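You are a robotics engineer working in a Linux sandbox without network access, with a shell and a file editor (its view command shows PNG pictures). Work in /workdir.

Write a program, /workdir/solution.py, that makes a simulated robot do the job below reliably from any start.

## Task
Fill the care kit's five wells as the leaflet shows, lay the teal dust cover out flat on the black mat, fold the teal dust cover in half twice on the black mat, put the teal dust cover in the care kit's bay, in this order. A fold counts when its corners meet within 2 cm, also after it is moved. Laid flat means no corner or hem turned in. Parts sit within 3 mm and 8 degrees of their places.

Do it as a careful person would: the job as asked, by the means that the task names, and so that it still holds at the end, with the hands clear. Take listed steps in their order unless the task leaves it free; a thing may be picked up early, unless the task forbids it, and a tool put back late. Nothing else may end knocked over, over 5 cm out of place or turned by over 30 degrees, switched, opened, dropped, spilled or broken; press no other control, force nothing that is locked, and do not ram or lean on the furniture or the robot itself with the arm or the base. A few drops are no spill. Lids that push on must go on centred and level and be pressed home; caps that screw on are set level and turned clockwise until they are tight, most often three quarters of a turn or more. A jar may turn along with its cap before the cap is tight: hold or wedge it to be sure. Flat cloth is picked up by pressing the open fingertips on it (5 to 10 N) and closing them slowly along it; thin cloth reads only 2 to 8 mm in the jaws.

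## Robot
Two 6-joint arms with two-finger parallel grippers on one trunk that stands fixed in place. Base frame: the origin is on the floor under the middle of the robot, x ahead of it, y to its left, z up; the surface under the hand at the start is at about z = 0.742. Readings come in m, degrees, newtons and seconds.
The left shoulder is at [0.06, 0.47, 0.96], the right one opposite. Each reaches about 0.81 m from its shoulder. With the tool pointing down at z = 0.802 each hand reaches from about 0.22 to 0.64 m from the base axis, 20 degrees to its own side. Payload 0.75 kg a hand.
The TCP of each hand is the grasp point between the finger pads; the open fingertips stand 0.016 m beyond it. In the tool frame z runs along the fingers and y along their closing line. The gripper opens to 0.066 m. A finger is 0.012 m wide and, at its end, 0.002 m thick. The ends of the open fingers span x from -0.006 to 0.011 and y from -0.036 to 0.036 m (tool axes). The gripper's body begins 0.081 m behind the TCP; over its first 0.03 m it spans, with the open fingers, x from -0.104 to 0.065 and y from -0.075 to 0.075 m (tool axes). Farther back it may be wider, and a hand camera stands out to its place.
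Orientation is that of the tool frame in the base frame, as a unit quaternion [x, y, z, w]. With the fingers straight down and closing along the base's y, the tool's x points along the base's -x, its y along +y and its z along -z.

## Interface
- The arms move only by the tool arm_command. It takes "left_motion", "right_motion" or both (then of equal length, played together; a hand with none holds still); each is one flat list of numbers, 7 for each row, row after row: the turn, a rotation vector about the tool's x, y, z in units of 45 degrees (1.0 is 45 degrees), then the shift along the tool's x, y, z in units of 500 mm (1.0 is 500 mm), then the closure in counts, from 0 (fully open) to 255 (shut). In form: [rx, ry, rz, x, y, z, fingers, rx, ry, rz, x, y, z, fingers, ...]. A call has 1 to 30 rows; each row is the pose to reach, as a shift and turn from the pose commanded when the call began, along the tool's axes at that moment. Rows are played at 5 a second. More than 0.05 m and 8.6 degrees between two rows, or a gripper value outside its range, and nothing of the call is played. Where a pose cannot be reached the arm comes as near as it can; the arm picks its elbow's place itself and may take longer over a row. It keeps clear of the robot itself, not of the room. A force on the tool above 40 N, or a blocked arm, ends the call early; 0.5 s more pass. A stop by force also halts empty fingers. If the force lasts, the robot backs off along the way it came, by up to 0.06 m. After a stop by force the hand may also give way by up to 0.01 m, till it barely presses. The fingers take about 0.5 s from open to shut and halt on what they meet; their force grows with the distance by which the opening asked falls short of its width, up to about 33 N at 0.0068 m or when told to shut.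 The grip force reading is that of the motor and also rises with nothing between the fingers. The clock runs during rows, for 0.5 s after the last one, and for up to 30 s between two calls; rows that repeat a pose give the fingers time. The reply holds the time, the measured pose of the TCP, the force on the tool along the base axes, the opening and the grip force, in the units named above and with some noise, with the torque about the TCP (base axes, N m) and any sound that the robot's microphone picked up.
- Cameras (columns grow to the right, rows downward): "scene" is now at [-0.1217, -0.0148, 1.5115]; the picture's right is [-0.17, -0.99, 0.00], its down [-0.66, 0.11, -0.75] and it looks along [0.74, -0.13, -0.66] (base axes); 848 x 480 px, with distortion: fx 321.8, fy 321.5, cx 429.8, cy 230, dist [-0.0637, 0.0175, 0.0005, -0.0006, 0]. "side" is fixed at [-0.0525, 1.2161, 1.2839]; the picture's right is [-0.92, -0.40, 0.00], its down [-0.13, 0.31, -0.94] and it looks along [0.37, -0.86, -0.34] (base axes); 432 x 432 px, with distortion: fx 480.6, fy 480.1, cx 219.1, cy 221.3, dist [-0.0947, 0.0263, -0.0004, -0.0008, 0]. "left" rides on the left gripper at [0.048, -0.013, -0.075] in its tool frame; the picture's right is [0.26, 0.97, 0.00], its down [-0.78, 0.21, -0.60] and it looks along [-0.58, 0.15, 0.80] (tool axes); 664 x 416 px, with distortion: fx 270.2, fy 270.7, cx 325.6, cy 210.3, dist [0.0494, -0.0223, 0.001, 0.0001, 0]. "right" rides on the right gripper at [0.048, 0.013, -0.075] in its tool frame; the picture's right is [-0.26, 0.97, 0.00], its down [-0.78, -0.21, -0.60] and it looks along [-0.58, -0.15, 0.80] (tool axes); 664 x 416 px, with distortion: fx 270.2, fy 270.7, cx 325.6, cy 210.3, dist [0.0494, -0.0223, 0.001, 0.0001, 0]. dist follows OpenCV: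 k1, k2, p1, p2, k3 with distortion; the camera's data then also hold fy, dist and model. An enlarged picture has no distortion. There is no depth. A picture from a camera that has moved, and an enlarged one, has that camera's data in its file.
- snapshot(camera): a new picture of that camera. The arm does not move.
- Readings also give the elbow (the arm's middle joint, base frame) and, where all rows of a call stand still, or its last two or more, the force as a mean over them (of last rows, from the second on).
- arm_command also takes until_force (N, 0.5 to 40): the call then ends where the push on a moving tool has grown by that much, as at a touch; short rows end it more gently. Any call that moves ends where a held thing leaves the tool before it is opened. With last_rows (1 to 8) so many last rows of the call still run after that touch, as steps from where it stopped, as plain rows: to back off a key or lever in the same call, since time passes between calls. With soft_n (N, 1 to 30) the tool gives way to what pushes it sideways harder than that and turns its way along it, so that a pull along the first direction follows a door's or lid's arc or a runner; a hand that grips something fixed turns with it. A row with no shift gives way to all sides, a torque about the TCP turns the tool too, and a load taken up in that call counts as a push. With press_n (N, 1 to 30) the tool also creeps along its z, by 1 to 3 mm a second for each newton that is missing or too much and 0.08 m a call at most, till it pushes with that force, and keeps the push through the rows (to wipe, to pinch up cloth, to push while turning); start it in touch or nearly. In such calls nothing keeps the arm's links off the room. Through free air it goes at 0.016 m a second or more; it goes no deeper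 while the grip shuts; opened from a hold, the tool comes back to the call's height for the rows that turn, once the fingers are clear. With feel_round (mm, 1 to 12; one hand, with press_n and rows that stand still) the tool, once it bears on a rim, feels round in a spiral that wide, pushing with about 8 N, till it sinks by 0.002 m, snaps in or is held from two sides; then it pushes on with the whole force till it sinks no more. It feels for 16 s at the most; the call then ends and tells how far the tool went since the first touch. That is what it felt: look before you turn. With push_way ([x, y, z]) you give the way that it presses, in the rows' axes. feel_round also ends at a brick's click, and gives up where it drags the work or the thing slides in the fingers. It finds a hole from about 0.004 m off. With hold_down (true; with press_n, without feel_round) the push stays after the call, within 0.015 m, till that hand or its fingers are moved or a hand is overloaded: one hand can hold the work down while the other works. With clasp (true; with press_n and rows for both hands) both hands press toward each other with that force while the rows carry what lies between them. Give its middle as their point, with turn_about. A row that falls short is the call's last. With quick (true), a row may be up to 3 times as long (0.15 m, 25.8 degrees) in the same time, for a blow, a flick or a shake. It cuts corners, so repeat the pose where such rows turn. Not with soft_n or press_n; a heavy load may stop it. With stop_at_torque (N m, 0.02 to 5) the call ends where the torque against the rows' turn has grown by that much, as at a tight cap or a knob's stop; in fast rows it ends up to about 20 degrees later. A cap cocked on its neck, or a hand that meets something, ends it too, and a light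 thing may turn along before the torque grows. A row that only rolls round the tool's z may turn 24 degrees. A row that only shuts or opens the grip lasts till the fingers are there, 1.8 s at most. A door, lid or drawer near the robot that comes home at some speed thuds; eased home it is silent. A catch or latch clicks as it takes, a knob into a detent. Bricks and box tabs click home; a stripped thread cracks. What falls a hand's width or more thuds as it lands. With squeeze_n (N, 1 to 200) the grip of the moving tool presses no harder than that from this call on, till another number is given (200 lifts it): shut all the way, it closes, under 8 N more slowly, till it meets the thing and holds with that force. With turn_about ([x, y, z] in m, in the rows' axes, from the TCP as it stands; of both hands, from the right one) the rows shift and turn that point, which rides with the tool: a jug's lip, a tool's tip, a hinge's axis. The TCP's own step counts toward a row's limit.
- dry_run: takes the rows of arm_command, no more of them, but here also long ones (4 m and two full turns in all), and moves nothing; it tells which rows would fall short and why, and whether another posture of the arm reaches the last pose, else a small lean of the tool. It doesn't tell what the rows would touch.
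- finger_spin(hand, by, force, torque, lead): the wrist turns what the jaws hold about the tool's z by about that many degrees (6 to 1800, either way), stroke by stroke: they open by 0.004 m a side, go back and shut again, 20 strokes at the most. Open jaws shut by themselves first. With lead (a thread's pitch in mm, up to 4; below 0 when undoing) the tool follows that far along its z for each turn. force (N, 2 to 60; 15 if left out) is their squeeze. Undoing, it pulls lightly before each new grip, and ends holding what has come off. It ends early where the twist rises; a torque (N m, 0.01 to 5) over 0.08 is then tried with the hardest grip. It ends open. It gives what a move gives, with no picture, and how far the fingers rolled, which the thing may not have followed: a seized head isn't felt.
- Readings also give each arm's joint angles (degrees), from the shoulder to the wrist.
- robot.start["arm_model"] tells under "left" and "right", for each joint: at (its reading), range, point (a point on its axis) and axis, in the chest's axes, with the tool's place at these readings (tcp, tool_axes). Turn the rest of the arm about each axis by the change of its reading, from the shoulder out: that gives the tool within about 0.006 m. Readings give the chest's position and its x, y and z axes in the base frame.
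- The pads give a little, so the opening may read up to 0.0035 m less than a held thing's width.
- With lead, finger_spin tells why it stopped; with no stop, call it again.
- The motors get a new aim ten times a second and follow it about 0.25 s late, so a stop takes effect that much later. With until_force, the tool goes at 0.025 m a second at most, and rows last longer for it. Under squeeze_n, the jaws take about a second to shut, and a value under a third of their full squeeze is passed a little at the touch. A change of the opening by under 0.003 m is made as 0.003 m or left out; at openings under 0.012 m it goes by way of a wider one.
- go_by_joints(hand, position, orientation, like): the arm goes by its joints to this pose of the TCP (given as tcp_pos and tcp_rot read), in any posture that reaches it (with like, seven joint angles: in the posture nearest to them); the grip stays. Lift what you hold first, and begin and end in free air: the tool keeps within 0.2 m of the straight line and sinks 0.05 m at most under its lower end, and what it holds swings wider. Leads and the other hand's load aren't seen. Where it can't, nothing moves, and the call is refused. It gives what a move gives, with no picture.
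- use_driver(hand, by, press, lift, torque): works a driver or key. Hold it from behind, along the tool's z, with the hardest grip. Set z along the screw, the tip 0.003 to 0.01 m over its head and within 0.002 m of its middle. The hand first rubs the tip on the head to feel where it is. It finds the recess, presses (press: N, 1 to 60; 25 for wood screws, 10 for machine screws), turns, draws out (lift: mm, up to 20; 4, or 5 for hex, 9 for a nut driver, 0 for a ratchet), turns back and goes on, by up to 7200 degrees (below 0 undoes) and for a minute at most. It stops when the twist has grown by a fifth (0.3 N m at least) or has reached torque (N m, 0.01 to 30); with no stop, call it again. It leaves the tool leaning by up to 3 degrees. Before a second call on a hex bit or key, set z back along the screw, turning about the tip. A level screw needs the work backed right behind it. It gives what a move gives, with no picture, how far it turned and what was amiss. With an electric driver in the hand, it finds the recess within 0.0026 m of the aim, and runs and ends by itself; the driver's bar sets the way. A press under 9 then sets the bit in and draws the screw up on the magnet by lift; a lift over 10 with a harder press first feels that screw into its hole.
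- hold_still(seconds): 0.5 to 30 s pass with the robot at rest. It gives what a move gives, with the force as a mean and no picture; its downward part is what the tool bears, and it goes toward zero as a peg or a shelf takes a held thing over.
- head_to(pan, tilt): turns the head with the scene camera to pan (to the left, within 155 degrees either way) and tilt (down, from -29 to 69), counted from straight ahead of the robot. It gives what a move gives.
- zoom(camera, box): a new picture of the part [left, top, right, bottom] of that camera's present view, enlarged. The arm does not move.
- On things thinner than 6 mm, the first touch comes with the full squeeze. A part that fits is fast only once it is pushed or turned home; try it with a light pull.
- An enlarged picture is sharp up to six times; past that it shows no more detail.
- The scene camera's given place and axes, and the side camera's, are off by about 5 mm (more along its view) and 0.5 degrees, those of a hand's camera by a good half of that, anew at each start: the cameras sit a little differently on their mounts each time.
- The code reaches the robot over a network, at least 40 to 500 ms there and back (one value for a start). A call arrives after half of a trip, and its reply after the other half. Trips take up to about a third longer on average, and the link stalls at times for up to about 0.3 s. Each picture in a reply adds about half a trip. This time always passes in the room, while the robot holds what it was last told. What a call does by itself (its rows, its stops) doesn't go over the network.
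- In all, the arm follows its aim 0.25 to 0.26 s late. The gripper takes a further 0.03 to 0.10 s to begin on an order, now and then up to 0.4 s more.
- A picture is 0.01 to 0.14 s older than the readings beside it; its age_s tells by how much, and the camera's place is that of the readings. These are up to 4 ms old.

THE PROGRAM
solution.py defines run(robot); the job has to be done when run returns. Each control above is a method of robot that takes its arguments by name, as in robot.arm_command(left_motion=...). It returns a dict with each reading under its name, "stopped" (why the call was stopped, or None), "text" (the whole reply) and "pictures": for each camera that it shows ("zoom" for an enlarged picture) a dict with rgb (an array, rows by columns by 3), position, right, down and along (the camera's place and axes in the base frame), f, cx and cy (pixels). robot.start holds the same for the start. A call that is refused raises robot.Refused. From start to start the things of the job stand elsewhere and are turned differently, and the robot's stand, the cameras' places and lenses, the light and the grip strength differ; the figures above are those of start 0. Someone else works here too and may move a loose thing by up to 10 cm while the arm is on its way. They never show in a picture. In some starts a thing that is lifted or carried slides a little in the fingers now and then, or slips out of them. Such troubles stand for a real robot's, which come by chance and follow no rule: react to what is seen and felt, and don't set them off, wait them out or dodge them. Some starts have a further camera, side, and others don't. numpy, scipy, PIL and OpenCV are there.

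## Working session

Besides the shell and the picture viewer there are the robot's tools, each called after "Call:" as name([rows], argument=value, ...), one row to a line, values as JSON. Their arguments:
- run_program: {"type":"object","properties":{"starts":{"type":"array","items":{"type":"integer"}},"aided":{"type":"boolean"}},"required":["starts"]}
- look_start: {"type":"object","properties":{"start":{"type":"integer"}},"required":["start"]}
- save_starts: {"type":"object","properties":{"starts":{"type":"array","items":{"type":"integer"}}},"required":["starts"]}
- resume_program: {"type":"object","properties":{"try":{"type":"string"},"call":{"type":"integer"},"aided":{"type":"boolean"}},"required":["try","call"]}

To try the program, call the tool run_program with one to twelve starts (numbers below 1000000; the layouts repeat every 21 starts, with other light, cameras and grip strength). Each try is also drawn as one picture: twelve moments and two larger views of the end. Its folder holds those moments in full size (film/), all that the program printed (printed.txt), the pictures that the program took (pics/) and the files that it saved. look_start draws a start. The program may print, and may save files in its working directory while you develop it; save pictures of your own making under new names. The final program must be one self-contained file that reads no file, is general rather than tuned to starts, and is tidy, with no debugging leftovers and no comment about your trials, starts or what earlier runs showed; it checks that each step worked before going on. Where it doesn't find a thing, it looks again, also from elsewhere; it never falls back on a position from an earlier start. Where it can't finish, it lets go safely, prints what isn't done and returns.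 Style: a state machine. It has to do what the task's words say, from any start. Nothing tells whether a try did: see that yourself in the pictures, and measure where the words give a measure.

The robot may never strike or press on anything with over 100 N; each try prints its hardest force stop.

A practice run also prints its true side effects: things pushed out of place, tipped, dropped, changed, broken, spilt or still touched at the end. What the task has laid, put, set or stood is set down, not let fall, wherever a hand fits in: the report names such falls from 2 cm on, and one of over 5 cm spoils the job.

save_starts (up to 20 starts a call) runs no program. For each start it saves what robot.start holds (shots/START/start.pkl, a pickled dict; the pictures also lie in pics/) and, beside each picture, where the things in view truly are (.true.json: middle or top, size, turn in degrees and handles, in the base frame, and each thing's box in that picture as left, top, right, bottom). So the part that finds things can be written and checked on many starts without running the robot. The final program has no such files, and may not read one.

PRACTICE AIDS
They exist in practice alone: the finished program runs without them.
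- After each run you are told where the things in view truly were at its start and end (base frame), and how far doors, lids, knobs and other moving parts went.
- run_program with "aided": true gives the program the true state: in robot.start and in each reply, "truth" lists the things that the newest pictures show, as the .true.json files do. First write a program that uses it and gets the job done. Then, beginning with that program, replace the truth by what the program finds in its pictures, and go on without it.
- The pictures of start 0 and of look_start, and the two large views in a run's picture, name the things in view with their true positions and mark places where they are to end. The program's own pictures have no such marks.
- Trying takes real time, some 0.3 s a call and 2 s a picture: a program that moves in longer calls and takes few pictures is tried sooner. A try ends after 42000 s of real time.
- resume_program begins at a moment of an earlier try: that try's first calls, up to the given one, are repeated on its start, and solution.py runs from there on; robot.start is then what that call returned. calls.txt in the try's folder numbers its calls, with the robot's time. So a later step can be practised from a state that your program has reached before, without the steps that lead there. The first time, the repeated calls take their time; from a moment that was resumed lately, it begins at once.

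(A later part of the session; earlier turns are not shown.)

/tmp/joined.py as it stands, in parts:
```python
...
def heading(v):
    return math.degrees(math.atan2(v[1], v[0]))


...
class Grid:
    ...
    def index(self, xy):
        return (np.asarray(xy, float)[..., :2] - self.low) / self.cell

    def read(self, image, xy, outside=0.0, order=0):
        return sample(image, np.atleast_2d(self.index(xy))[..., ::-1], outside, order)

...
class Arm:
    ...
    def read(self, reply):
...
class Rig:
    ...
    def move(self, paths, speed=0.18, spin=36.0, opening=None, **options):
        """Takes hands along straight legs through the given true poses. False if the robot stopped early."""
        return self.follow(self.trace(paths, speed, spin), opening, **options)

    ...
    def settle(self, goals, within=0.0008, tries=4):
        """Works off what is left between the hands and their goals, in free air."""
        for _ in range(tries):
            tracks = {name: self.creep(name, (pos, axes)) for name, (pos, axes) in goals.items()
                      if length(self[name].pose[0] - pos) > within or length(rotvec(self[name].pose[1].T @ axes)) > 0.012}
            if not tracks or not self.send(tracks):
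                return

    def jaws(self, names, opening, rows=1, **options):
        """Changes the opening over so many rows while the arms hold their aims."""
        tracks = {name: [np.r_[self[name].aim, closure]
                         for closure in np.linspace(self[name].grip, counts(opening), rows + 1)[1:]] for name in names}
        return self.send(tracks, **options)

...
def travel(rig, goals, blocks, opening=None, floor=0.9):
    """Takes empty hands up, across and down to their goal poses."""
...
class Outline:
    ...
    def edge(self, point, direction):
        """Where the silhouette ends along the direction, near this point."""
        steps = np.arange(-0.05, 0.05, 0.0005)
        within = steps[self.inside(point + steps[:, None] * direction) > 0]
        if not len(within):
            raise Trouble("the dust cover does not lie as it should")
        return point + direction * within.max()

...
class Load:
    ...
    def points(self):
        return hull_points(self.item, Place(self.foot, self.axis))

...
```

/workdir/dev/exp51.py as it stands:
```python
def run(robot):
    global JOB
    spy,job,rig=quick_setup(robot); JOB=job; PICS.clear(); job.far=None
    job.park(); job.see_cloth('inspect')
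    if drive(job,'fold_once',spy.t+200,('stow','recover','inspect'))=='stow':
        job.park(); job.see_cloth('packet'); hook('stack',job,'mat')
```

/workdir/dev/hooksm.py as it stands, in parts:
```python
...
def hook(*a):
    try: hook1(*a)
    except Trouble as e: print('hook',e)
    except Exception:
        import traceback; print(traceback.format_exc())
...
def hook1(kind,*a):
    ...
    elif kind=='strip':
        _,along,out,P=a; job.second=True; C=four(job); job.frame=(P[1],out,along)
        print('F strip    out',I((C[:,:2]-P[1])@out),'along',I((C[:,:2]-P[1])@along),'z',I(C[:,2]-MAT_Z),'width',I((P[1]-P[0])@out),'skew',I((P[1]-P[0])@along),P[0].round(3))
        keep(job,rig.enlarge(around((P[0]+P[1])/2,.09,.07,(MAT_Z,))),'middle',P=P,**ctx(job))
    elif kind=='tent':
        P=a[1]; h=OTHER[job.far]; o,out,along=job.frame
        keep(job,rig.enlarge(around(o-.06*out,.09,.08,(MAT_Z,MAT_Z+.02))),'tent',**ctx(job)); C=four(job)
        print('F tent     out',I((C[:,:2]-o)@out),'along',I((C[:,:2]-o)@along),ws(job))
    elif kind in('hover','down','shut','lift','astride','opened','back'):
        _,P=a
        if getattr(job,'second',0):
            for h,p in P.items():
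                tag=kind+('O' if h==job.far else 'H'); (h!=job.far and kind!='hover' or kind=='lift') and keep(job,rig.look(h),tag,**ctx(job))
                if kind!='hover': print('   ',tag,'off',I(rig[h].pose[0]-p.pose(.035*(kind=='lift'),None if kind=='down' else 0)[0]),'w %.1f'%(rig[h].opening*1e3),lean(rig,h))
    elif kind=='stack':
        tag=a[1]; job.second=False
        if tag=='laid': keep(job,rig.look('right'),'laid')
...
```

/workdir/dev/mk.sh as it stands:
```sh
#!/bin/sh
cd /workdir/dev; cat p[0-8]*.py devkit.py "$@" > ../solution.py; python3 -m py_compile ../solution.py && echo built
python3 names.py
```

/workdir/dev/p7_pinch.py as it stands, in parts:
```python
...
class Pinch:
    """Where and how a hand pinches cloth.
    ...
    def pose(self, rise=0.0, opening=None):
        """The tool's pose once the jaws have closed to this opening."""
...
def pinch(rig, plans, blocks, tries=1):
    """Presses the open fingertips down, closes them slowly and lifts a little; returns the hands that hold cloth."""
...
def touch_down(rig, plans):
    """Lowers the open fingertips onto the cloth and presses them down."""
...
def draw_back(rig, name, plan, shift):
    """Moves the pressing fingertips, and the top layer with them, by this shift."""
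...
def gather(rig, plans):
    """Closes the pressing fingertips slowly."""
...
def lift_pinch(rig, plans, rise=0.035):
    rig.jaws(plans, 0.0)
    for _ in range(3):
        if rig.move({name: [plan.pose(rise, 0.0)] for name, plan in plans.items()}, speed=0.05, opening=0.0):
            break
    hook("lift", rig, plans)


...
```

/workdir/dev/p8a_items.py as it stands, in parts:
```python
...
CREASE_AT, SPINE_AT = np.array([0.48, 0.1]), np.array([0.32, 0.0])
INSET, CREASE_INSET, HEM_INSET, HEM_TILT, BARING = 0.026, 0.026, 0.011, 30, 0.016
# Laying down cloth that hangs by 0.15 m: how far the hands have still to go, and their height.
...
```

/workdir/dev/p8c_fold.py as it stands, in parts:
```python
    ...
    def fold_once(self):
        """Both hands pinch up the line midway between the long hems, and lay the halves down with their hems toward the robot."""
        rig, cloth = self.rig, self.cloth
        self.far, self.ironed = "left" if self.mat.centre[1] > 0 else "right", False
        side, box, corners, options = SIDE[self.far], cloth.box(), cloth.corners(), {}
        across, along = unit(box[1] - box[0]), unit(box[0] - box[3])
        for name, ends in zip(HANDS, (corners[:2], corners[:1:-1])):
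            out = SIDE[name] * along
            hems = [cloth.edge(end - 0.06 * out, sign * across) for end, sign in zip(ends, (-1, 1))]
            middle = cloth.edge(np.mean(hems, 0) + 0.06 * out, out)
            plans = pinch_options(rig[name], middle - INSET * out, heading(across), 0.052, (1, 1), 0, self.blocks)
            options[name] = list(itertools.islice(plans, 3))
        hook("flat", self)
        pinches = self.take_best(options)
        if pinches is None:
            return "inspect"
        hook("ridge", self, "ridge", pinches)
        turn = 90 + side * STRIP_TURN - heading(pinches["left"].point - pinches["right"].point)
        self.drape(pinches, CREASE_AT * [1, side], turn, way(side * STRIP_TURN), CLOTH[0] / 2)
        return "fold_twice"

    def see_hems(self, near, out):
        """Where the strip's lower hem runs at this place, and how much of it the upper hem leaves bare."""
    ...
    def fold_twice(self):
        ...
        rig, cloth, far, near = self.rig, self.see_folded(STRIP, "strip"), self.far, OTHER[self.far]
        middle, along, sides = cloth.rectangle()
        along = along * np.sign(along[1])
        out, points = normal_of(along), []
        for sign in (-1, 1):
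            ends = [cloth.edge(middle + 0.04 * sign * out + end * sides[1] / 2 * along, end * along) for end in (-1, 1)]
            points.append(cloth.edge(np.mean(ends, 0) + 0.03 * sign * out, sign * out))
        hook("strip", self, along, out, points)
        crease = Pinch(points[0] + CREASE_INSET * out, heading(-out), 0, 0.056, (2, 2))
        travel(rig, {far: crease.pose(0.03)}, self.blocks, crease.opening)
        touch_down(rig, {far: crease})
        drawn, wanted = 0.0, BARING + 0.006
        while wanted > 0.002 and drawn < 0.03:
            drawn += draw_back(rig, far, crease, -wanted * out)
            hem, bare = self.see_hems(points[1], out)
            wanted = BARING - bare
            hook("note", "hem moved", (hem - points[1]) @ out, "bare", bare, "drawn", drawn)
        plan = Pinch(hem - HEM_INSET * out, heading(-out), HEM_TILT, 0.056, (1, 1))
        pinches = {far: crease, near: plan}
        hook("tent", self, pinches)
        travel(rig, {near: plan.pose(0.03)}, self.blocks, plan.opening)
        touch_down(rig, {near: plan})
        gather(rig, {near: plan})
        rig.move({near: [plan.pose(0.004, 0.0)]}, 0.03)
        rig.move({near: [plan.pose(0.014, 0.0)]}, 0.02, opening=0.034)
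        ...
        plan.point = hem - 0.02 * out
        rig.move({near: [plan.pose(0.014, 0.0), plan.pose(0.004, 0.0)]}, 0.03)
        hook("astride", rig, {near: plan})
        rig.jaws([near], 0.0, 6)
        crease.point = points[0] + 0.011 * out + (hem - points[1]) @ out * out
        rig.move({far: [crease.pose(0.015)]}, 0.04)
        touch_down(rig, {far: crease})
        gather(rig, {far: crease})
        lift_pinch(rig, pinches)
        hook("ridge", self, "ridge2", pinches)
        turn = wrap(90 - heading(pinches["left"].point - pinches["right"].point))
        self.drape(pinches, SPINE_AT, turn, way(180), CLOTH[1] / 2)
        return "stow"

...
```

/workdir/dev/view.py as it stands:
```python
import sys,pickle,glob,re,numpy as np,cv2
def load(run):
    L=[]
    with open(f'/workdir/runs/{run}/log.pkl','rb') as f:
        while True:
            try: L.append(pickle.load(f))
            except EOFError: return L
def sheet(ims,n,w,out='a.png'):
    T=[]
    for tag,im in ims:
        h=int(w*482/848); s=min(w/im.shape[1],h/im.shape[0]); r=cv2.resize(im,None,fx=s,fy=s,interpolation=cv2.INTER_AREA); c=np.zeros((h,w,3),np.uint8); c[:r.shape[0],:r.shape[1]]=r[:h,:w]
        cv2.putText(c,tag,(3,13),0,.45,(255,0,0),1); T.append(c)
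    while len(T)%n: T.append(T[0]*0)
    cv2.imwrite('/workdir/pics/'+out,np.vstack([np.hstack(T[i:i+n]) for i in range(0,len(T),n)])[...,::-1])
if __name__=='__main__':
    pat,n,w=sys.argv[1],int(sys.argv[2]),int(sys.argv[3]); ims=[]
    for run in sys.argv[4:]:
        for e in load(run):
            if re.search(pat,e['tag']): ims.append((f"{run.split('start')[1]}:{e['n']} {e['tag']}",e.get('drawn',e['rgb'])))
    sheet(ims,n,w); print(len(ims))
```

View /workdir/pics/a.png

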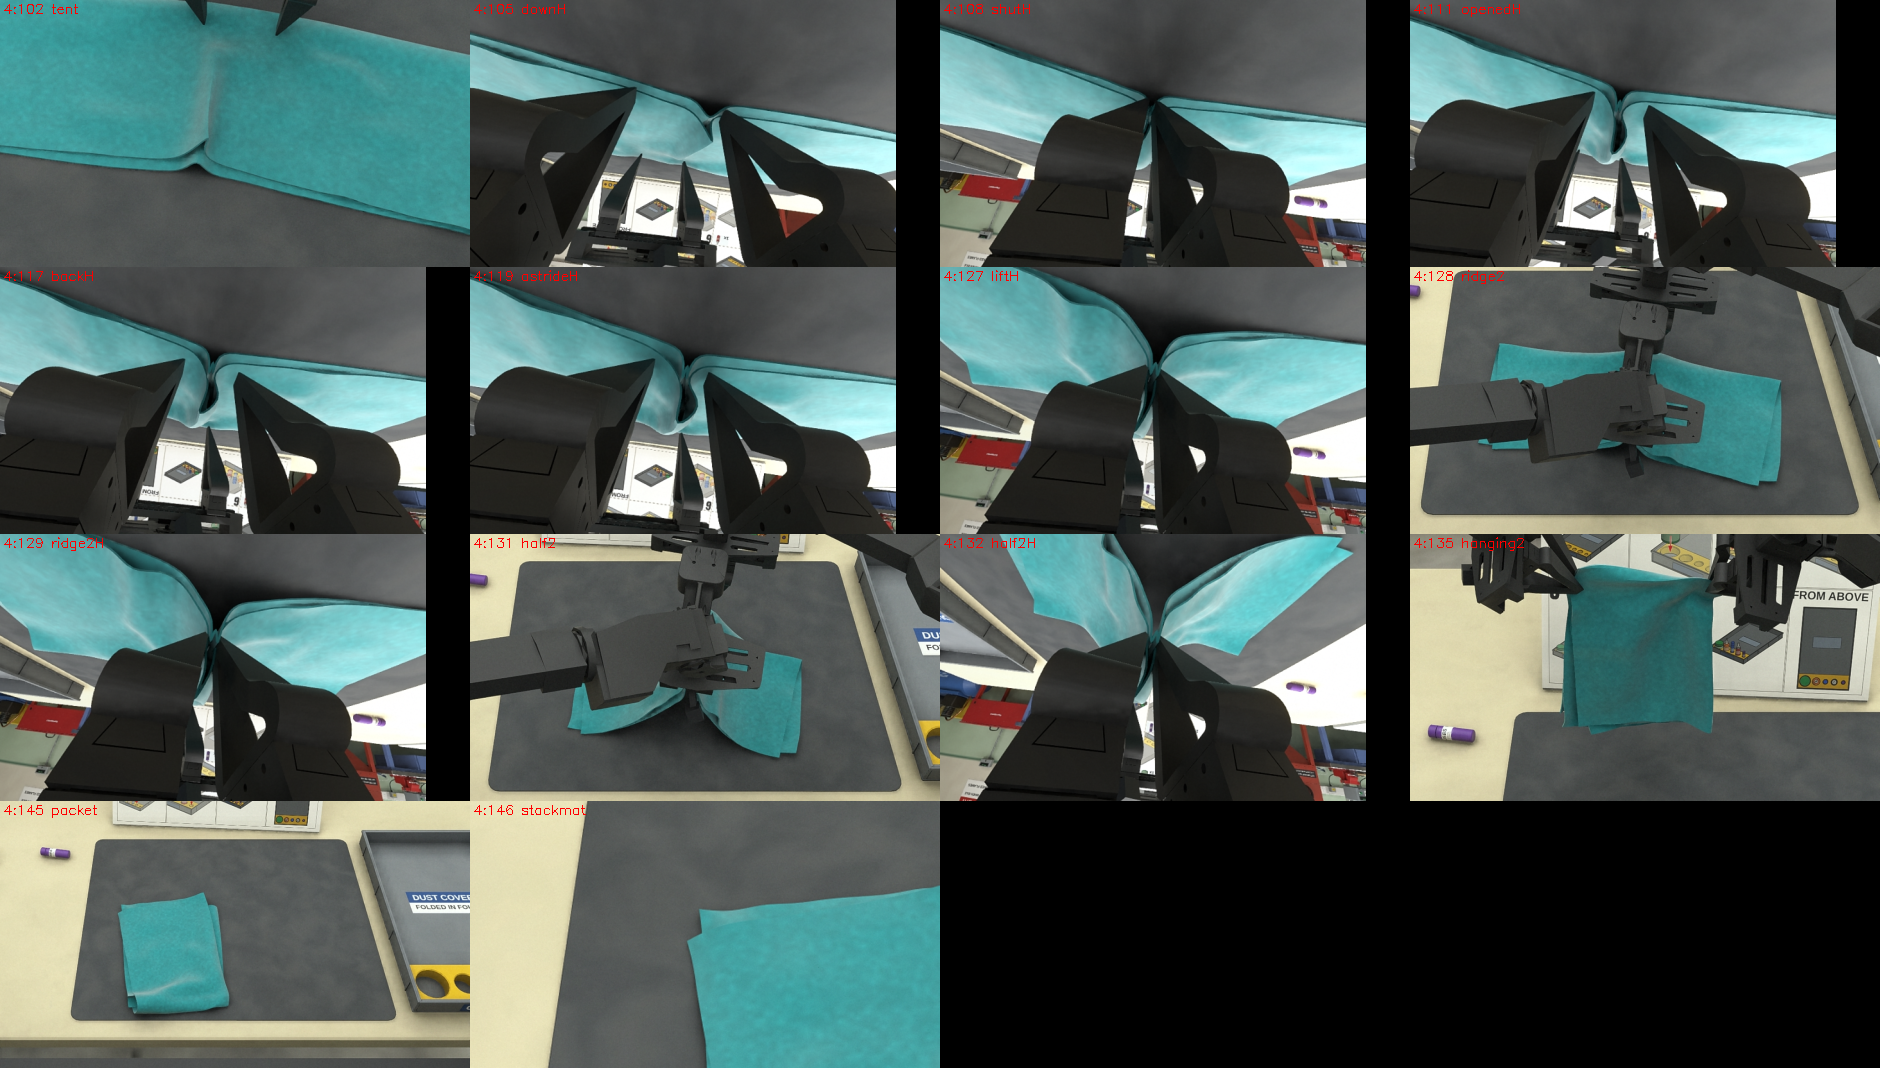

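```bash
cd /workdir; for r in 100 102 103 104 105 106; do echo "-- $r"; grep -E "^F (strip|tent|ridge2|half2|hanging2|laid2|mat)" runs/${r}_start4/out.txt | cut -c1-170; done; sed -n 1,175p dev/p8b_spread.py
```

```text
-- 100
F strip    out [-5, -11, -8, -11] along [220, 220, -215, -214] z [4, 4, 10, 3] width 160 skew 1 [ 0.488 -0.102]
F tent     out [-14, -18, -18, -19] along [203, 215, -202, -208] [6.2, 40.5]
-- 102
F strip    out [-39, -11, -41, -12] along [220, 220, -217, -215] z [4, 2, 6, 7] width 175 skew 1 [ 0.487 -0.102]
F tent     out [-47, -18, -45, -16] along [202, 215, -200, -209] [1.9, 40.0]
F ridge2   ridge-wise [-23, 9, -17, 12] cross [193, 201, -184, -180] z [4, 2, 7, 7] [1.9, 2.2]
F half2    ridge-wise [-42, -12, -5, 25] cross [165, 178, -140, -133] z [5, 3, 7, 7] [1.9, 2.2]
F hanging2 ridge-wise [-89, -26, -37, 14] cross [15, 2, -20, -6] z [40, 27, 52, 60] [1.9, 2.2]
F laid2    ridge-wise [-82, -13, -33, 19] cross [219, 217, 192, 181] z [1, 4, 1, 1] [1.9, 2.2]
F mat      [[16, -54, 1], [15, 14, 4], [-10, -6, 1], [-21, 46, 1]] GAP 107 plan 107 
-- 103
F strip    out [-7, -9, -7, -10] along [221, 220, -215, -215] z [3, 2, 9, 3] width 158 skew 0 [ 0.487 -0.101]
F tent     out [-19, -20, -16, -18] along [202, 210, -199, -209] [1.9, 40.2]
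F ridge2   ridge-wise [21, 2, 8, 0] cross [174, 210, -194, -208] z [1, 3, 7, 7] [1.9, 1.9]
F half2    ridge-wise [12, -16, -6, -13] cross [139, 184, -166, -180] z [1, 3, 7, 7] [1.9, 1.9]
F hanging2 ridge-wise [16, -148, -17, -79] cross [-6, -17, -9, -14] z [75, 1, 38, 1] [1.9, 1.9]
F laid2    ridge-wise [18, -156, -15, -99] cross [176, 253, 203, 229] z [1, 1, 1, 1] [1.9, 1.9]
F mat      [[-40, 81, 1], [39, -93, 1], [-13, 48, 1], [14, -36, 1]] GAP 190 plan 190 
-- 104
F strip    out [-7, -10, -7, -10] along [220, 219, -216, -215] z [4, 3, 9, 3] width 159 skew 0 [ 0.486 -0.1  ]
F tent     out [-17, -20, -19, -21] along [202, 214, -203, -213] [1.9, 39.7]
F ridge2   ridge-wise [-3, -5, -1, -3] cross [202, 215, -201, -210] z [3, 4, 8, 6] [1.9, 0.0]
-- 105
F strip    out [-6, -11, -8, -12] along [220, 221, -216, -215] z [2, 2, 9, 3] width 161 skew -1 [ 0.492 -0.103]
F tent     out [-17, -20, -19, -21] along [202, 215, -198, -205] [2.2, 40.0]
F ridge2   ridge-wise [34, 5, 44, 35] cross [160, 213, -163, -176] z [2, 2, 6, 6] [2.2, 3.5]
F half2    ridge-wise [36, 9, 46, 36] cross [123, 177, -128, -143] z [1, 2, 5, 5] [2.2, 3.5]
F hanging2 ridge-wise [33, -14, 46, 30] cross [13, 14, 5, -1] z [76, 20, 78, 58] [1.9, 3.2]
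F laid2    ridge-wise [49, 10, 46, 47] cross [163, 217, 157, 174] z [5, 2, 1, 1] [2.2, 3.8]
F mat      [[-14, 12, 5], [37, -29, 3], [-20, 9, 1], [-3, 9, 1]] GAP 69 plan 69 
-- 106
F strip    out [-5, -10, -7, -13] along [221, 220, -216, -216] z [3, 2, 9, 2] width 161 skew 1 [ 0.492 -0.103]
F tent     out [-7, -10, -9, -13] along [218, 220, -210, -215] [55.1, 40.2]
F ridge2   ridge-wise [20, 2, 6, -4] cross [179, 210, -195, -212] z [1, 2, 5, 7] [1.9, 7.8]
F half2    ridge-wise [17, -6, 8, -9] cross [153, 182, -165, -184] z [1, 3, 5, 7] [1.9, 7.8]
F hanging2 ridge-wise [15, -72, 5, -76] cross [-3, 22, -7, -20] z [61, 1, 43, 2] [1.9, 3.0]
F laid2    ridge-wise [36, -52, 13, -78] cross [168, 226, 189, 220] z [1, 1, 1, 1] [1.9, 2.7]
F mat      [[-30, 57, 1], [24, -33, 1], [-10, 34, 1], [17, -59, 1]] GAP 125 plan 125 
    # ------------------------------------------------------------ spreading the cloth

    def see_cloth(self, tag):
        for grow in ((0.04, 0.08), (0.2, 0.45)):
            camera = self.rig.enlarge(at(self.mat.place((MAT_HALF + grow) * [[-1, -1], [1, -1], [1, 1], [-1, 1]]), MAT_Z))
            self.cloth = find_cloth(camera)
            hook("see", self, camera, tag)
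            if self.cloth is not None and (self.holder or not self.cloth.cut_off):
                break
        if self.cloth is None:
            raise Trouble("the dust cover is not in sight")
        return self.cloth

    def lies_flat(self, cloth, slack):
        """True if the silhouette is the whole rectangle, on the mat and with corners no blunter than the slack."""
        if cloth.area < 0.985 * CLOTH.prod():
            return False
        corners, tips = cloth.hem_corners(), cloth.corners()
        sides = length(corners - np.roll(corners, -1, 0)) - np.tile(CLOTH, 2)
        blunt = ((corners - tips) * unit(corners - cloth.centre)).sum(1)
        print("flat?", round(cloth.area / CLOTH.prod(), 3), sides.round(3), blunt.round(3), abs(self.mat.local(tips)).max(0).round(3))
        return sides.min() > -0.025 and blunt.max() < slack and (abs(self.mat.local(tips)) < MAT_HALF).all()

    def inspect(self):
        self.holder = None
        self.park()
        cloth = self.see_cloth("inspect")
        if self.lies_flat(cloth, 0.0115 if self.ironed else 0.022):
            return "fold_once" if self.ironed else "smooth"
        self.ironed = False
        self.rounds += 1
        hems = cloth.long_hems()
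        print("hems", [round(hem[0], 2) for hem in hems])
        for doubt, *tips in hems:
            pinches = doubt < min(1.5, hems[0][0] + 0.12) and self.lays < 5 and self.plan_pair(cloth, tips)
            if pinches:
                self.lays += 1
                if not self.take(pinches):
                    return "inspect"
                self.span = HEM_SPAN
                return "lay_out"
        self.lays = 0
        return "pick_up"

    def plan_pair(self, cloth, tips):
        """Pinches for the left and the right hand at these two tips, or None."""
        pinches = {}
        for name, tip, other in zip(HANDS, tips, tips[::-1]):
            pinches[name] = plan_tip_pinch(self.rig[name], cloth, tip, self.blocks, other.point)
        if None in pinches.values():
            return None
        gap = between_hands(*(plan.pose() for plan in pinches.values()))
        return pinches if gap > 0.02 else None

    def take(self, pinches, tries=1):
        """Pinches the cloth; unless every hand gets hold of it, they all put it down again."""
        if len(pinch(self.rig, pinches, self.blocks, tries)) == len(pinches):
            self.missed = []
            return True
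        print("a pinch missed the dust cover")
        self.missed += [plan.point for plan in pinches.values()]
        self.put_down(pinches)
        return False

    def put_down(self, names):
        rig = self.rig
        held = [name for name in names if holds(rig[name])]
        if held:
            rig.move({name: [leaned(rig[name], at(rig[name].tip, MAT_Z + 0.012), rig[name].pose[1], 0.585)] for name in held}, 0.1)
        let_go(rig, dict.fromkeys(names, np.zeros(2)))

    def pick_up(self):
        """Takes the tip that looks most like a corner."""
        cloth, options = self.cloth, []
        for tip, name in itertools.product(cloth.tips, HANDS):
            plan = plan_tip_pinch(self.rig[name], cloth, tip, self.blocks)
            if plan:
                missed = sum(length(point - plan.point) < 0.03 for point in self.missed)
                options.append((max(tip.angle, 100) / 20 + 10 * tip.clutter + 0.3 * plan.cost + missed, name, plan))
        if not options:
            raise Trouble("no hand can pinch the dust cover where it lies")
        _, name, plan = min(options, key=lambda option: option[0])
        if not self.take({name: plan}):
            return "inspect"
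        self.holder = name
        return "trail"

    def trail(self):
        """Lets the cloth hang from one hand and trails it over the mat: what hung lowest is a corner."""
        rig, name = self.rig, self.holder
        arm, side, middle = rig[name], SIDE[name], self.mat.centre
        spot, direction = np.array([middle[0] - 0.1, np.clip(-0.11 * side, middle[1] - 0.17, middle[1] + 0.17)]), way(72 * side)
        azimuth, tip = azimuth_of(arm.pose[1]), arm.tip
        place = arm.shoulder[:2] + way(arm.bearing(tip)) * np.clip(length(tip[:2] - arm.shoulder[:2]), 0.36, 0.66)
        carry(rig, {name: [upright(arm, at((tip[:2] + place) / 2, max(tip[2], 0.88)), azimuth), upright(arm, at(place, 1.03), azimuth),
                           upright(arm, at((place + spot) / 2, 1.16), azimuth), upright(arm, at(spot, 1.27), arm.bearing(spot))]}, 0.18)
        rig.wait(1.0)
        carry(rig, {name: [upright(arm, at(spot + direction * out, z), arm.bearing(spot))
                           for out, z in ((0.1, 1.2), (0.22, 1.09), (0.33, 0.99), (0.44, 0.95))]})
        self.direction = direction
        return "take_tail"

    def tail_of(self, cloth):
        tip = min(cloth.tips, key=lambda tip: tip.point @ self.direction)
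        outermost = cloth.points[np.argmin(cloth.points @ self.direction)]
        return tip if (tip.point - outermost) @ self.direction < 0.015 else cloth.tip_at(outermost)

    def take_tail(self):
        """The other hand takes the end that trailed last; if it cannot, that end is to be picked up afresh."""
        rig, other = self.rig, OTHER[self.holder]
        for _ in range(3):
            cloth = self.see_cloth("tail")
            tail = self.tail_of(cloth)
            print("tail", tail, "reach", length(at(tail.point, MAT_Z) - rig[self.holder].tip))
            plan = plan_tip_pinch(rig[other], cloth, tail, self.blocks, rig[self.holder].tip)
            if plan is None or between_hands(plan.pose(), rig[self.holder].pose) < 0.03:
                break
            if pinch(rig, {other: plan}, self.blocks):
                self.span = DIAGONAL_SPAN
                return "lay_out"
            let_go(rig, {other: -self.direction})
            self.park([other])
        self.heap(tail.point + 0.28 * self.direction)
        return "inspect"

    def heap(self, place):
        """Sets what the holding hand has down on the mat."""
        name, self.holder = self.holder, None
        arm = self.rig[name]
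        place = self.mat.place(np.clip(self.mat.local(place), 0.07 - MAT_HALF, MAT_HALF - 0.07))
        carry(self.rig, {name: [upright(arm, at(place, MAT_Z + 0.04), azimuth_of(arm.pose[1]))]}, 0.16)
        let_go(self.rig, {name: np.zeros(2)}, 0.04)

    def carry_pair(self, steps, speed=0.13):
        """Both hands, pointing toward each other, through steps of (x, y, z, distance between them, dip)."""
        carry(self.rig, {name: [pointing_in(self.rig[name], [x, y + SIDE[name] * apart / 2, z], dip, -90)
                                for x, y, z, apart, dip in steps] for name in HANDS}, speed)

    def lay_out(self):
        """Draws the cloth taut between the hands, lets it down before the table, and trails it over the edge onto the mat.

        Held by a long hem, it lands flat; held by opposite corners, it lands with a long hem on top.
        """
        rig, (x, y) = self.rig, self.mat.centre + [np.interp(self.mat.centre[1], [-0.18, -0.1], [-0.012, 0]), self.span / 2 - 0.206]
        left, right = (rig[name].tip for name in HANDS)
        middle, apart = (left + right) / 2, min(length(left - right), self.span - 0.01)
        self.carry_pair([(middle[0] / 2 + 0.19, (middle[1] + y) / 2, 0.99, apart, 75), (x - 0.13, y, 1.1, apart, 65),
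                         (x - 0.21, y, 1.1, apart, 62)])
        while apart < self.span:
            apart = min(apart + 0.02, self.span)
            self.carry_pair([(x - 0.21, y, 1.1, apart, 62)], 0.05)
            reached = length(rig["left"].tip - rig["right"].tip)
            print("   stretch", round(apart, 3), round(reached, 4), rig["left"].force, rig["right"].force)
            if reached < apart - 0.006:
                apart = reached - 0.005
                break
        self.carry_pair([(x - 0.275, y, 1.08, apart, 62), (x - 0.275, y, 1.01, apart, 62)])
        hook("hung", self)
        short = 0.0 if self.span == HEM_SPAN else 0.04
        self.carry_pair([(x + ahead - short * share, y, z, apart, dip) for ahead, z, dip, share in (
            (-0.18, 0.95, 60, 0.15), (-0.08, 0.865, 60, 0.4), (0.02, 0.8, 60, 0.7), (0.07, 0.77, 58, 0.9),
            (0.097, 0.757, 58, 1), (0.106, 0.752, 58, 1))], 0.11)
        hook("laid", self)
        draw_out(rig, HANDS)
        return "inspect"

    def smooth(self):
        """Strokes out the four corners, which curl where they were pinched."""
        corners, self.ironed = self.cloth.hem_corners(), True
        for pair in (corners[1:3], corners[[0, 3]]):
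            iron(self.rig, {name: plan_stroke(self.rig, name, corner, unit(np.sign(corner - self.cloth.centre) * [1.2, 1.0]),
                                              0.052, 1, self.blocks) for name, corner in zip(HANDS, pair)}, self.blocks)
        return "inspect"
```

```bash
cd /workdir/dev; python3 - <<'E'
s=open('p8c_fold.py').read()
a=s.index('        drawn, wanted = 0.0'); b=s.index('        lift_pinch(rig, pinches)\n        hook("ridge", self, "ridge2"')
s=s[:a]+'''        if bare < BARING - 0.002:
            draw_back(rig, far, crease, (bare - BARING) * out)
            hem, bare = self.see_hems(points[1], out)
            hook("note", "hem moved", (hem - points[1]) @ out, "bare", bare)
        plan = Pinch(hem - HEM_INSET * out, heading(-out), HEM_TILT, 0.056, (1, 1))
        pinches = {far: crease, near: plan}
        hook("tent", self, pinches)
        travel(rig, {near: plan.pose(0.03)}, self.blocks, plan.opening)
        touch_down(rig, {near: plan})
        if bare < BARING - 0.002:
            bare += draw_back(rig, far, crease, (bare - BARING) * out)
        gather(rig, pinches)
        rig.jaws([far], 0.0)
        rig.move({name: [pinch.pose(0.004, 0.0)] for name, pinch in pinches.items()}, 0.03)
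        rig.move({near: [plan.pose(0.014, 0.0)]}, 0.02, opening=0.034)
        hook("opened", rig, {near: plan})
        crease.point = crease.point + bare * out
        rig.move({far: [crease.pose(0.006, 0.0)]}, 0.03)
        hook("back", rig, {near: plan})
        plan.point = hem - 0.018 * out
        rig.move({near: [plan.pose(0.014, 0.0), plan.pose(0.005, 0.0)]}, 0.03)
        hook("astride", rig, {near: plan})
        rig.jaws([near], 0.0, 6)
'''+s[b:]
s=s.replace('''        crease = Pinch(points[0]''','''        hem, bare = self.see_hems(points[1], out)
        hook("note", "bare", bare)
        crease = Pinch(points[0]''')
s=s.replace("middle = cloth.edge(np.mean(hems, 0) + 0.06 * out, out)","middle = cloth.edge(np.mean(hems, 0) + 0.06 * out - STAGGER * across, out)")
open('p8c_fold.py','w').write(s)
s=open('p8a_items.py').read()
s=s.replace("0.026, 0.026, 0.011, 30, 0.016","0.026, 0.015, 0.011, 30, 0.016\nSTAGGER = 0.005")
open('p8a_items.py','w').write(s)
E
./mk.sh hooksm.py exp51.py
```

```text
built
undefined []
```

Call:
resume_program(try="086_start4", call=61, aided=true)

```text
start 4: the program ran to its end; ended at 326 s after 68 calls; force stops 0; side effects: kit taps on the floor; picture: runs/108_start4/film.png
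truly, at the start (base frame, m): small grease tub middle [0.618, 0.352, 0.764], turned -72.0 degrees; oil dropper bottle middle [0.356, 0.219, 0.789], turned 28.0 degrees; spare tap tube middle [0.398, 0.281, 0.784], turned -112.0 degrees; push grease gun middle [0.501, 0.252, 0.789], turned -107.0 degrees; fuse vial middle [0.628, 0.201, 0.768], turned 5.0 degrees; teal dust cover middle [0.516, -0.122, 0.766], its own corners [[0.553, -0.078, 0.743], [0.619, -0.152, 0.745], [0.474, -0.091, 0.777], [0.375, -0.097, 0.743]], 18% lying open; black mat top [0.48, -0.08, 0.742], turned -90.0 degrees; care kit's bay top [0.515, -0.475, 0.744], turned -90.0 degrees
truly, at the end (base frame, m): small grease tub middle [0.62, 0.398, 0.764], turned -79.0 degrees; oil dropper bottle middle [0.356, 0.434, 0.757], turned -2.0 degrees; push grease gun middle [0.4, 0.461, 0.754], turned 166.0 degrees; fuse vial middle [0.634, 0.243, 0.748], turned -9.0 degrees; teal dust cover middle [0.414, 0.005, 0.746], its own corners [[0.524, 0.079, 0.747], [0.507, 0.085, 0.749], [0.502, 0.087, 0.743], [0.518, 0.085, 0.743]], 26% lying open; black mat top [0.48, -0.08, 0.742], turned -90.0 degrees; care kit's bay top [0.515, -0.475, 0.744], turned -90.0 degrees; care kit case middle [0.482, -0.475, 0.757], turned -90.0 degrees
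```

```bash
cd /workdir/dev; cat ../runs/108_start4/out.txt | cut -c1-220; python3 view.py 'tent|H$|ridge2|half2|hanging2|packet|stack' 4 470 108_start4
```

```text
resumed from (np.float64(0.0), '/workdir/runs/105_start4/ckpt_66.pkl')
SEE inspect 67 open 0.99 top 0.757 [[0.622, 0.138, 0.753], [0.309, 0.133, 0.743], [0.327, -0.304, 0.745], [0.636, -0.295, 0.743]] sides [0.313 0.437 0.309 0.433] diag [0.531 0.539] area 0.1371
== STATE fold_once 67 t 175
F flat z [1, 11, 3, 1] sides [313, 309, 437, 433]
   [stopped] 70 stopped in row 14 (right hand): the held thing left the tool; the commanded pose is now the measured one
F ridge    ridge-wise [219, 218, -220, -216] cross [-124, 136, -120, 134] z [1, 9, 3, 1] [2.4, 10.0]
F half     ridge-wise [218, 216, -220, -215] cross [-81, 97, -66, 99] z [1, 3, 4, 1] [2.4, 10.0]
F hanging  ridge-wise [215, 218, -222, -209] cross [-3, 13, 2, 50] z [45, 33, 64, 47] [2.4, 9.7]
F laid     ridge-wise [217, 220, -221, -217] cross [-129, -141, -123, -137] z [6, 3, 9, 8] [2.4, 9.7]
== STATE fold_twice 83 t 225
SEE strip 90 open 0.51 top 0.763 [[0.381, 0.146, 0.745], [0.393, 0.141, 0.748], [0.309, -0.288, 0.75], [0.297, -0.282, 0.749]] sides [0.013 0.437 0.013 0.436] diag [0.44  0.434] area 0.0717
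   rect (array([ 0.4154, -0.0906]), array([0.1888, 0.982 ]), array([0.1736, 0.4433]))
F strip    out [-25, -12, -23, -10] along [220, 223, -217, -213] z [6, 3, 8, 7] width 169 skew 1 [ 0.495 -0.108]
   lines 0.7358899087632733
   bare 0.017
    downO off [-2, 1, -1] w 55.4 bank 0.03 tilt 0.25
F tent     out [-25, -12, -24, -10] along [218, 223, -215, -213] [55.4, 39.7]
    downH off [-1, 0, 0] w 54.5 bank -0.06 tilt -29.98
   [stopped] 99 stopped in row 3 (left hand): the held thing left the tool; the commanded pose is now the measured one
   [stopped] 100 stopped in row 13 (left hand): the held thing left the tool; the commanded pose is now the measured one
    shutO off [-3, 2, -1] w 1.9 bank -0.01 tilt 0.26
    shutH off [0, 1, 0] w 2.4 bank 0.31 tilt -30.24
    openedH off [-1, 1, 8] w 33.8 bank 0.54 tilt -29.74
    backH off [-1, 1, 9] w 33.8 bank 0.58 tilt -29.73
    astrideH off [0, 1, 1] w 33.5 bank 0.35 tilt -29.65
    liftO off [-1, -1, -4] w 1.9 bank -0.02 tilt 0.27
    liftH off [-1, 3, -6] w 3.8 bank 0.47 tilt -29.71
F ridge2   ridge-wise [19, 17, 7, 3] cross [181, 199, -184, -197] z [4, 3, 8, 9] [1.9, 3.8]
F half2    ridge-wise [18, 16, 18, 14] cross [144, 161, -146, -158] z [4, 4, 7, 8] [1.9, 3.8]
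F hanging2 ridge-wise [24, 11, 20, 14] cross [19, 14, -3, -6] z [66, 42, 55, 45] [1.9, 3.8]
F laid2    ridge-wise [22, 16, 24, 22] cross [185, 201, 180, 196] z [6, 5, 1, 1] [1.9, 4.1]
== END stow 127 313.4
SEE packet 133 open 0.26 top 0.762 [[0.524, 0.079, 0.747], [0.507, 0.085, 0.749], [0.502, 0.087, 0.743], [0.518, 0.085, 0.743]] sides [0.018 0.008 0.016 0.009] diag [0.024 0.013] area 0.0354
   rect (array([ 0.4221, -0.0029]), array([0.9991, 0.0422]), array([0.1637, 0.2326]))
F mat      [[-6, 1, 7], [11, -5, 5], [-11, 3, 1], [5, 1, 1]] GAP 24 plan 23 
14
```

View /workdir/pics/a.png

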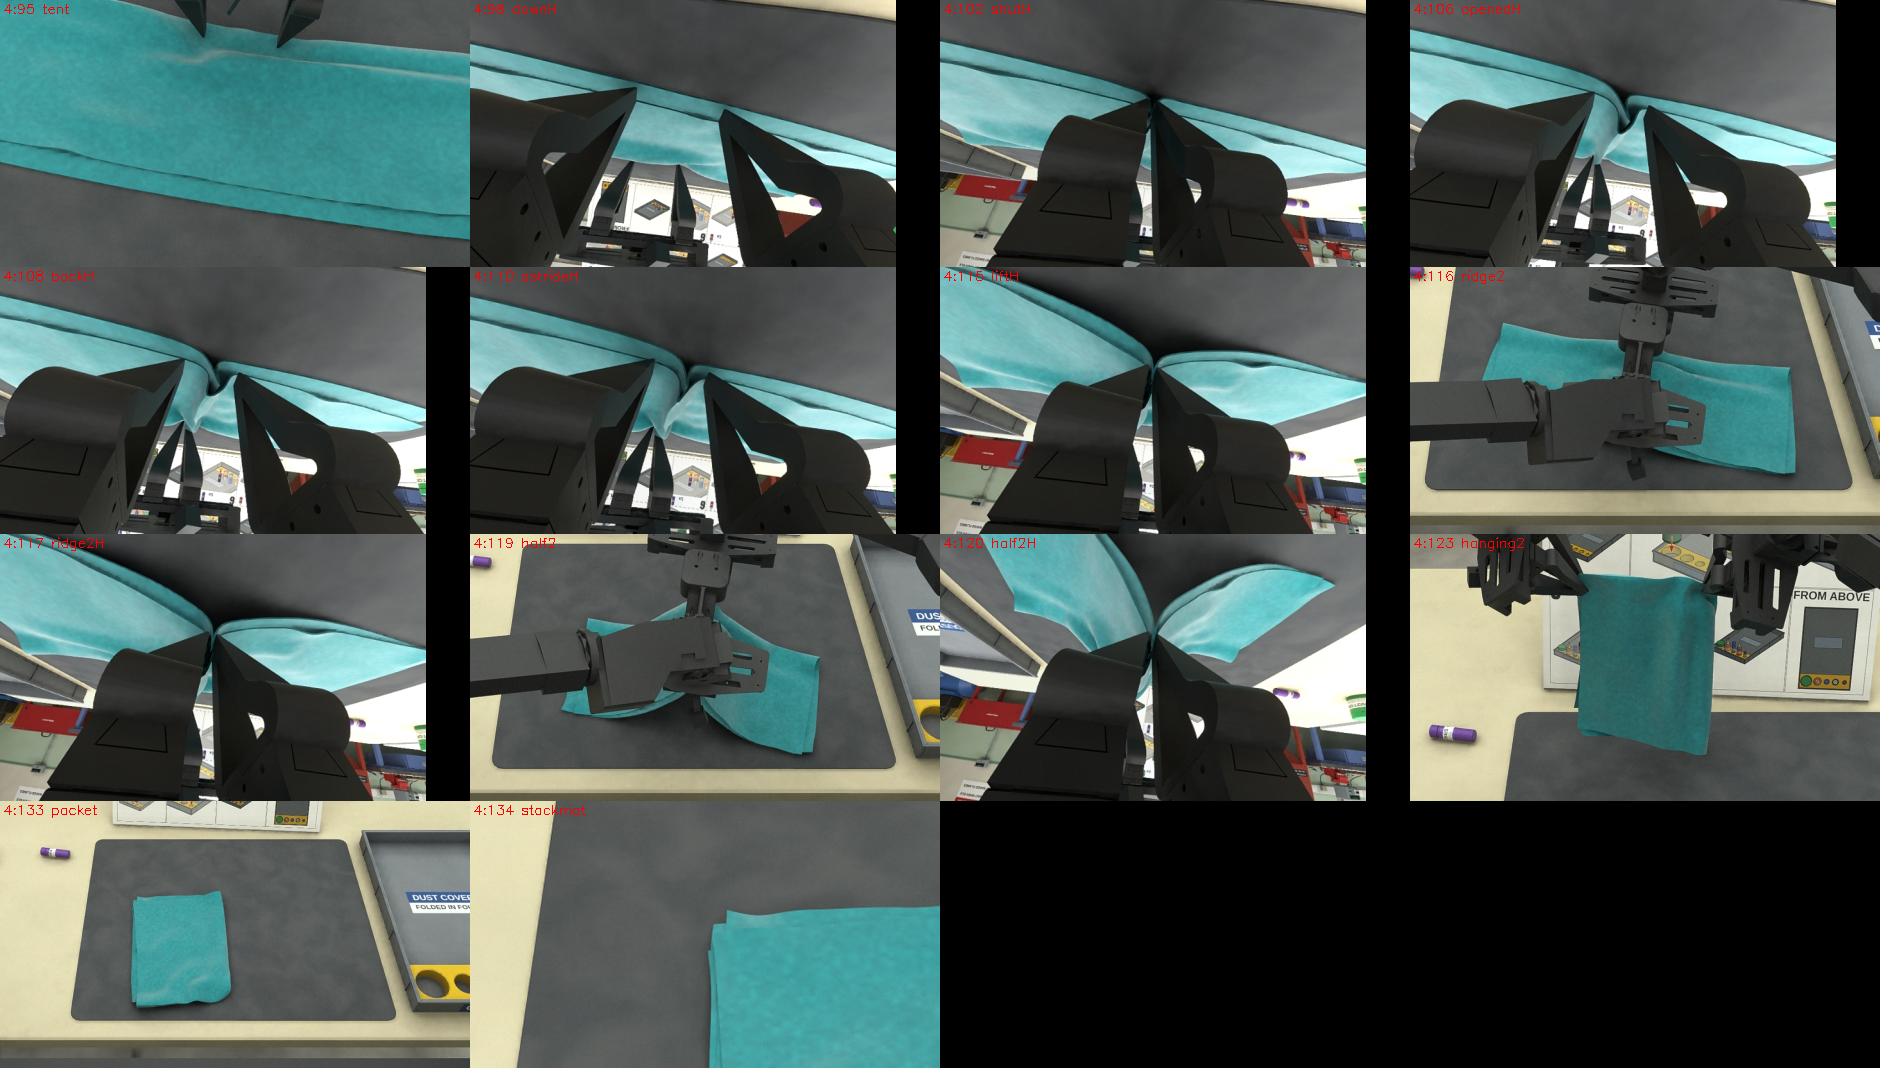

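```bash
cd /workdir/dev; python3 - <<'E'
s=open('p8c_fold.py').read()
s=s.replace("rig.move({near: [plan.pose(0.014, 0.0)]}, 0.02, opening=0.034)","rig.move({near: [plan.pose(0.006, 0.0)]}, 0.02, opening=PEG)\n        rig.move({near: [plan.pose(0.042, 0.0)]}, 0.05)")
s=s.replace("rig.move({near: [plan.pose(0.014, 0.0), plan.pose(0.005, 0.0)]}, 0.03)","rig.move({near: [plan.pose(0.042, 0.0)]}, 0.04)\n        rig.settle({near: plan.pose(0.042, 0.0)})\n        hook(\"over\", rig, {near: plan})\n        rig.move({near: [plan.pose(0.004, 0.0)]}, 0.03)")
s=s.replace("heading(-out), 0, 0.056, (2, 2))","heading(-out), 0, 0.05, (2, 2))").replace("HEM_TILT, 0.056, (1, 1))","HEM_TILT, 0.062, (1, 1))")
open('p8c_fold.py','w').write(s)
s=open('p8a_items.py').read()
s=s.replace("STAGGER = 0.005","STAGGER, PEG = 0.005, 0.018")
open('p8a_items.py','w').write(s)
s=open('hooksm.py').read()
s=s.replace("'opened','back')","'opened','over')")
open('hooksm.py','w').write(s)
E
./mk.sh hooksm.py exp51.py
```

```text
built
undefined []
```

Call:
resume_program(try="086_start4", call=61, aided=true)

```text
start 4: the program ran to its end; ended at 321 s after 68 calls; force stops 0; side effects: kit taps on the floor; kit cover is still touched; picture: runs/109_start4/film.png
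truly, at the start (base frame, m): small grease tub middle [0.618, 0.352, 0.764], turned -72.0 degrees; oil dropper bottle middle [0.356, 0.219, 0.789], turned 28.0 degrees; spare tap tube middle [0.398, 0.281, 0.784], turned -112.0 degrees; push grease gun middle [0.501, 0.252, 0.789], turned -107.0 degrees; fuse vial middle [0.628, 0.201, 0.768], turned 5.0 degrees; teal dust cover middle [0.516, -0.122, 0.766], its own corners [[0.553, -0.078, 0.743], [0.619, -0.152, 0.745], [0.474, -0.091, 0.777], [0.375, -0.097, 0.743]], 18% lying open; black mat top [0.48, -0.08, 0.742], turned -90.0 degrees; care kit's bay top [0.515, -0.475, 0.744], turned -90.0 degrees
truly, at the end (base frame, m): small grease tub middle [0.62, 0.398, 0.764], turned -79.0 degrees; oil dropper bottle middle [0.356, 0.434, 0.757], turned -2.0 degrees; push grease gun middle [0.4, 0.461, 0.754], turned 166.0 degrees; fuse vial middle [0.634, 0.243, 0.748], turned -9.0 degrees; teal dust cover middle [0.411, -0.083, 0.765], its own corners [[0.392, 0.116, 0.745], [0.386, 0.106, 0.744], [0.302, -0.241, 0.75], [0.294, -0.239, 0.748]], 41% lying open; black mat top [0.48, -0.08, 0.742], turned -90.0 degrees; care kit's bay top [0.515, -0.475, 0.744], turned -90.0 degrees; care kit leaflet middle [0.805, -0.076, 0.873], turned -93.0 degrees; care kit case middle [0.482, -0.475, 0.757], turned -90.0 degrees
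```

```bash
cd /workdir/dev; cat ../runs/109_start4/out.txt | cut -c1-220; python3 view.py 'tent|H$|ridge2|half2|hanging2|packet|stack' 4 470 109_start4
```

```text
resumed from (np.float64(0.0), '/workdir/runs/105_start4/ckpt_66.pkl')
SEE inspect 67 open 0.99 top 0.757 [[0.622, 0.138, 0.753], [0.309, 0.133, 0.743], [0.327, -0.304, 0.745], [0.636, -0.295, 0.743]] sides [0.313 0.437 0.309 0.433] diag [0.531 0.539] area 0.1371
== STATE fold_once 67 t 175
F flat z [1, 11, 3, 1] sides [313, 309, 437, 433]
   [stopped] 70 stopped in row 15 (right hand): the held thing left the tool; the commanded pose is now the measured one
F ridge    ridge-wise [216, 218, -223, -215] cross [-138, 132, -120, 135] z [1, 10, 3, 1] [2.4, 2.2]
F half     ridge-wise [214, 216, -225, -213] cross [-97, 90, -72, 97] z [1, 4, 3, 1] [2.4, 2.2]
F hanging  ridge-wise [212, 216, -225, -216] cross [3, 14, -8, -1] z [29, 33, 56, 35] [2.4, 2.2]
F laid     ridge-wise [213, 219, -225, -216] cross [-143, -140, -121, -138] z [2, 3, 6, 5] [2.4, 2.4]
== STATE fold_twice 83 t 225
SEE strip 90 open 0.51 top 0.756 [[0.382, 0.148, 0.745], [0.377, 0.143, 0.744], [0.308, -0.29, 0.749], [0.294, -0.278, 0.747]] sides [0.007 0.438 0.019 0.435] diag [0.444 0.429] area 0.0697
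   rect (array([ 0.4133, -0.0899]), array([0.207 , 0.9783]), array([0.1699, 0.4451]))
F strip    out [-4, -8, -26, -10] along [217, 223, -221, -212] z [2, 3, 7, 5] width 159 skew -1 [ 0.486 -0.104]
   lines 0.6007381610997478
   bare 0.008
    downO off [-1, -1, -1] w 48.6 bank -0.37 tilt 0.27
   lines 0.6645282851725344
   hem moved -9.999999999993398e-05 bare 0.009000000000000001
F tent     out [-4, -8, -27, -10] along [217, 223, -219, -212] [50.2, 40.5]
    downH off [0, 1, 0] w 61.6 bank 0.13 tilt -29.71
   [stopped] 108 stopped in row 4 (left hand): the held thing left the tool; the commanded pose is now the measured one
   [stopped] 109 stopped in row 3 (left hand): the held thing left the tool; the commanded pose is now the measured one
   [stopped] 110 stopped in row 8 (left hand): the held thing left the tool; the commanded pose is now the measured one
    shutO off [-1, 0, -1] w 8.9 bank -0.07 tilt 0.08
    shutH off [-1, 0, 0] w 3.2 bank 0.15 tilt -30.25
    openedH off [0, 1, 36] w 17.8 bank 0.58 tilt -29.60
    overH off [-1, 3, 40] w 17.8 bank 0.58 tilt -29.70
    astrideH off [0, -2, 5] w 17.8 bank -0.26 tilt -30.16
    liftO off [-2, -1, -4] w 8.1 bank -0.61 tilt 0.46
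    liftH off [-1, 3, -6] w 0.0 bank 0.90 tilt -29.54
F ridge2   ridge-wise [19, 16, 6, 14] cross [197, 207, -187, -187] z [2, 3, 8, 5] [8.1, 0.0]
SLIP the load slipped out of the fingers
== END recover 134 321.0
9
```

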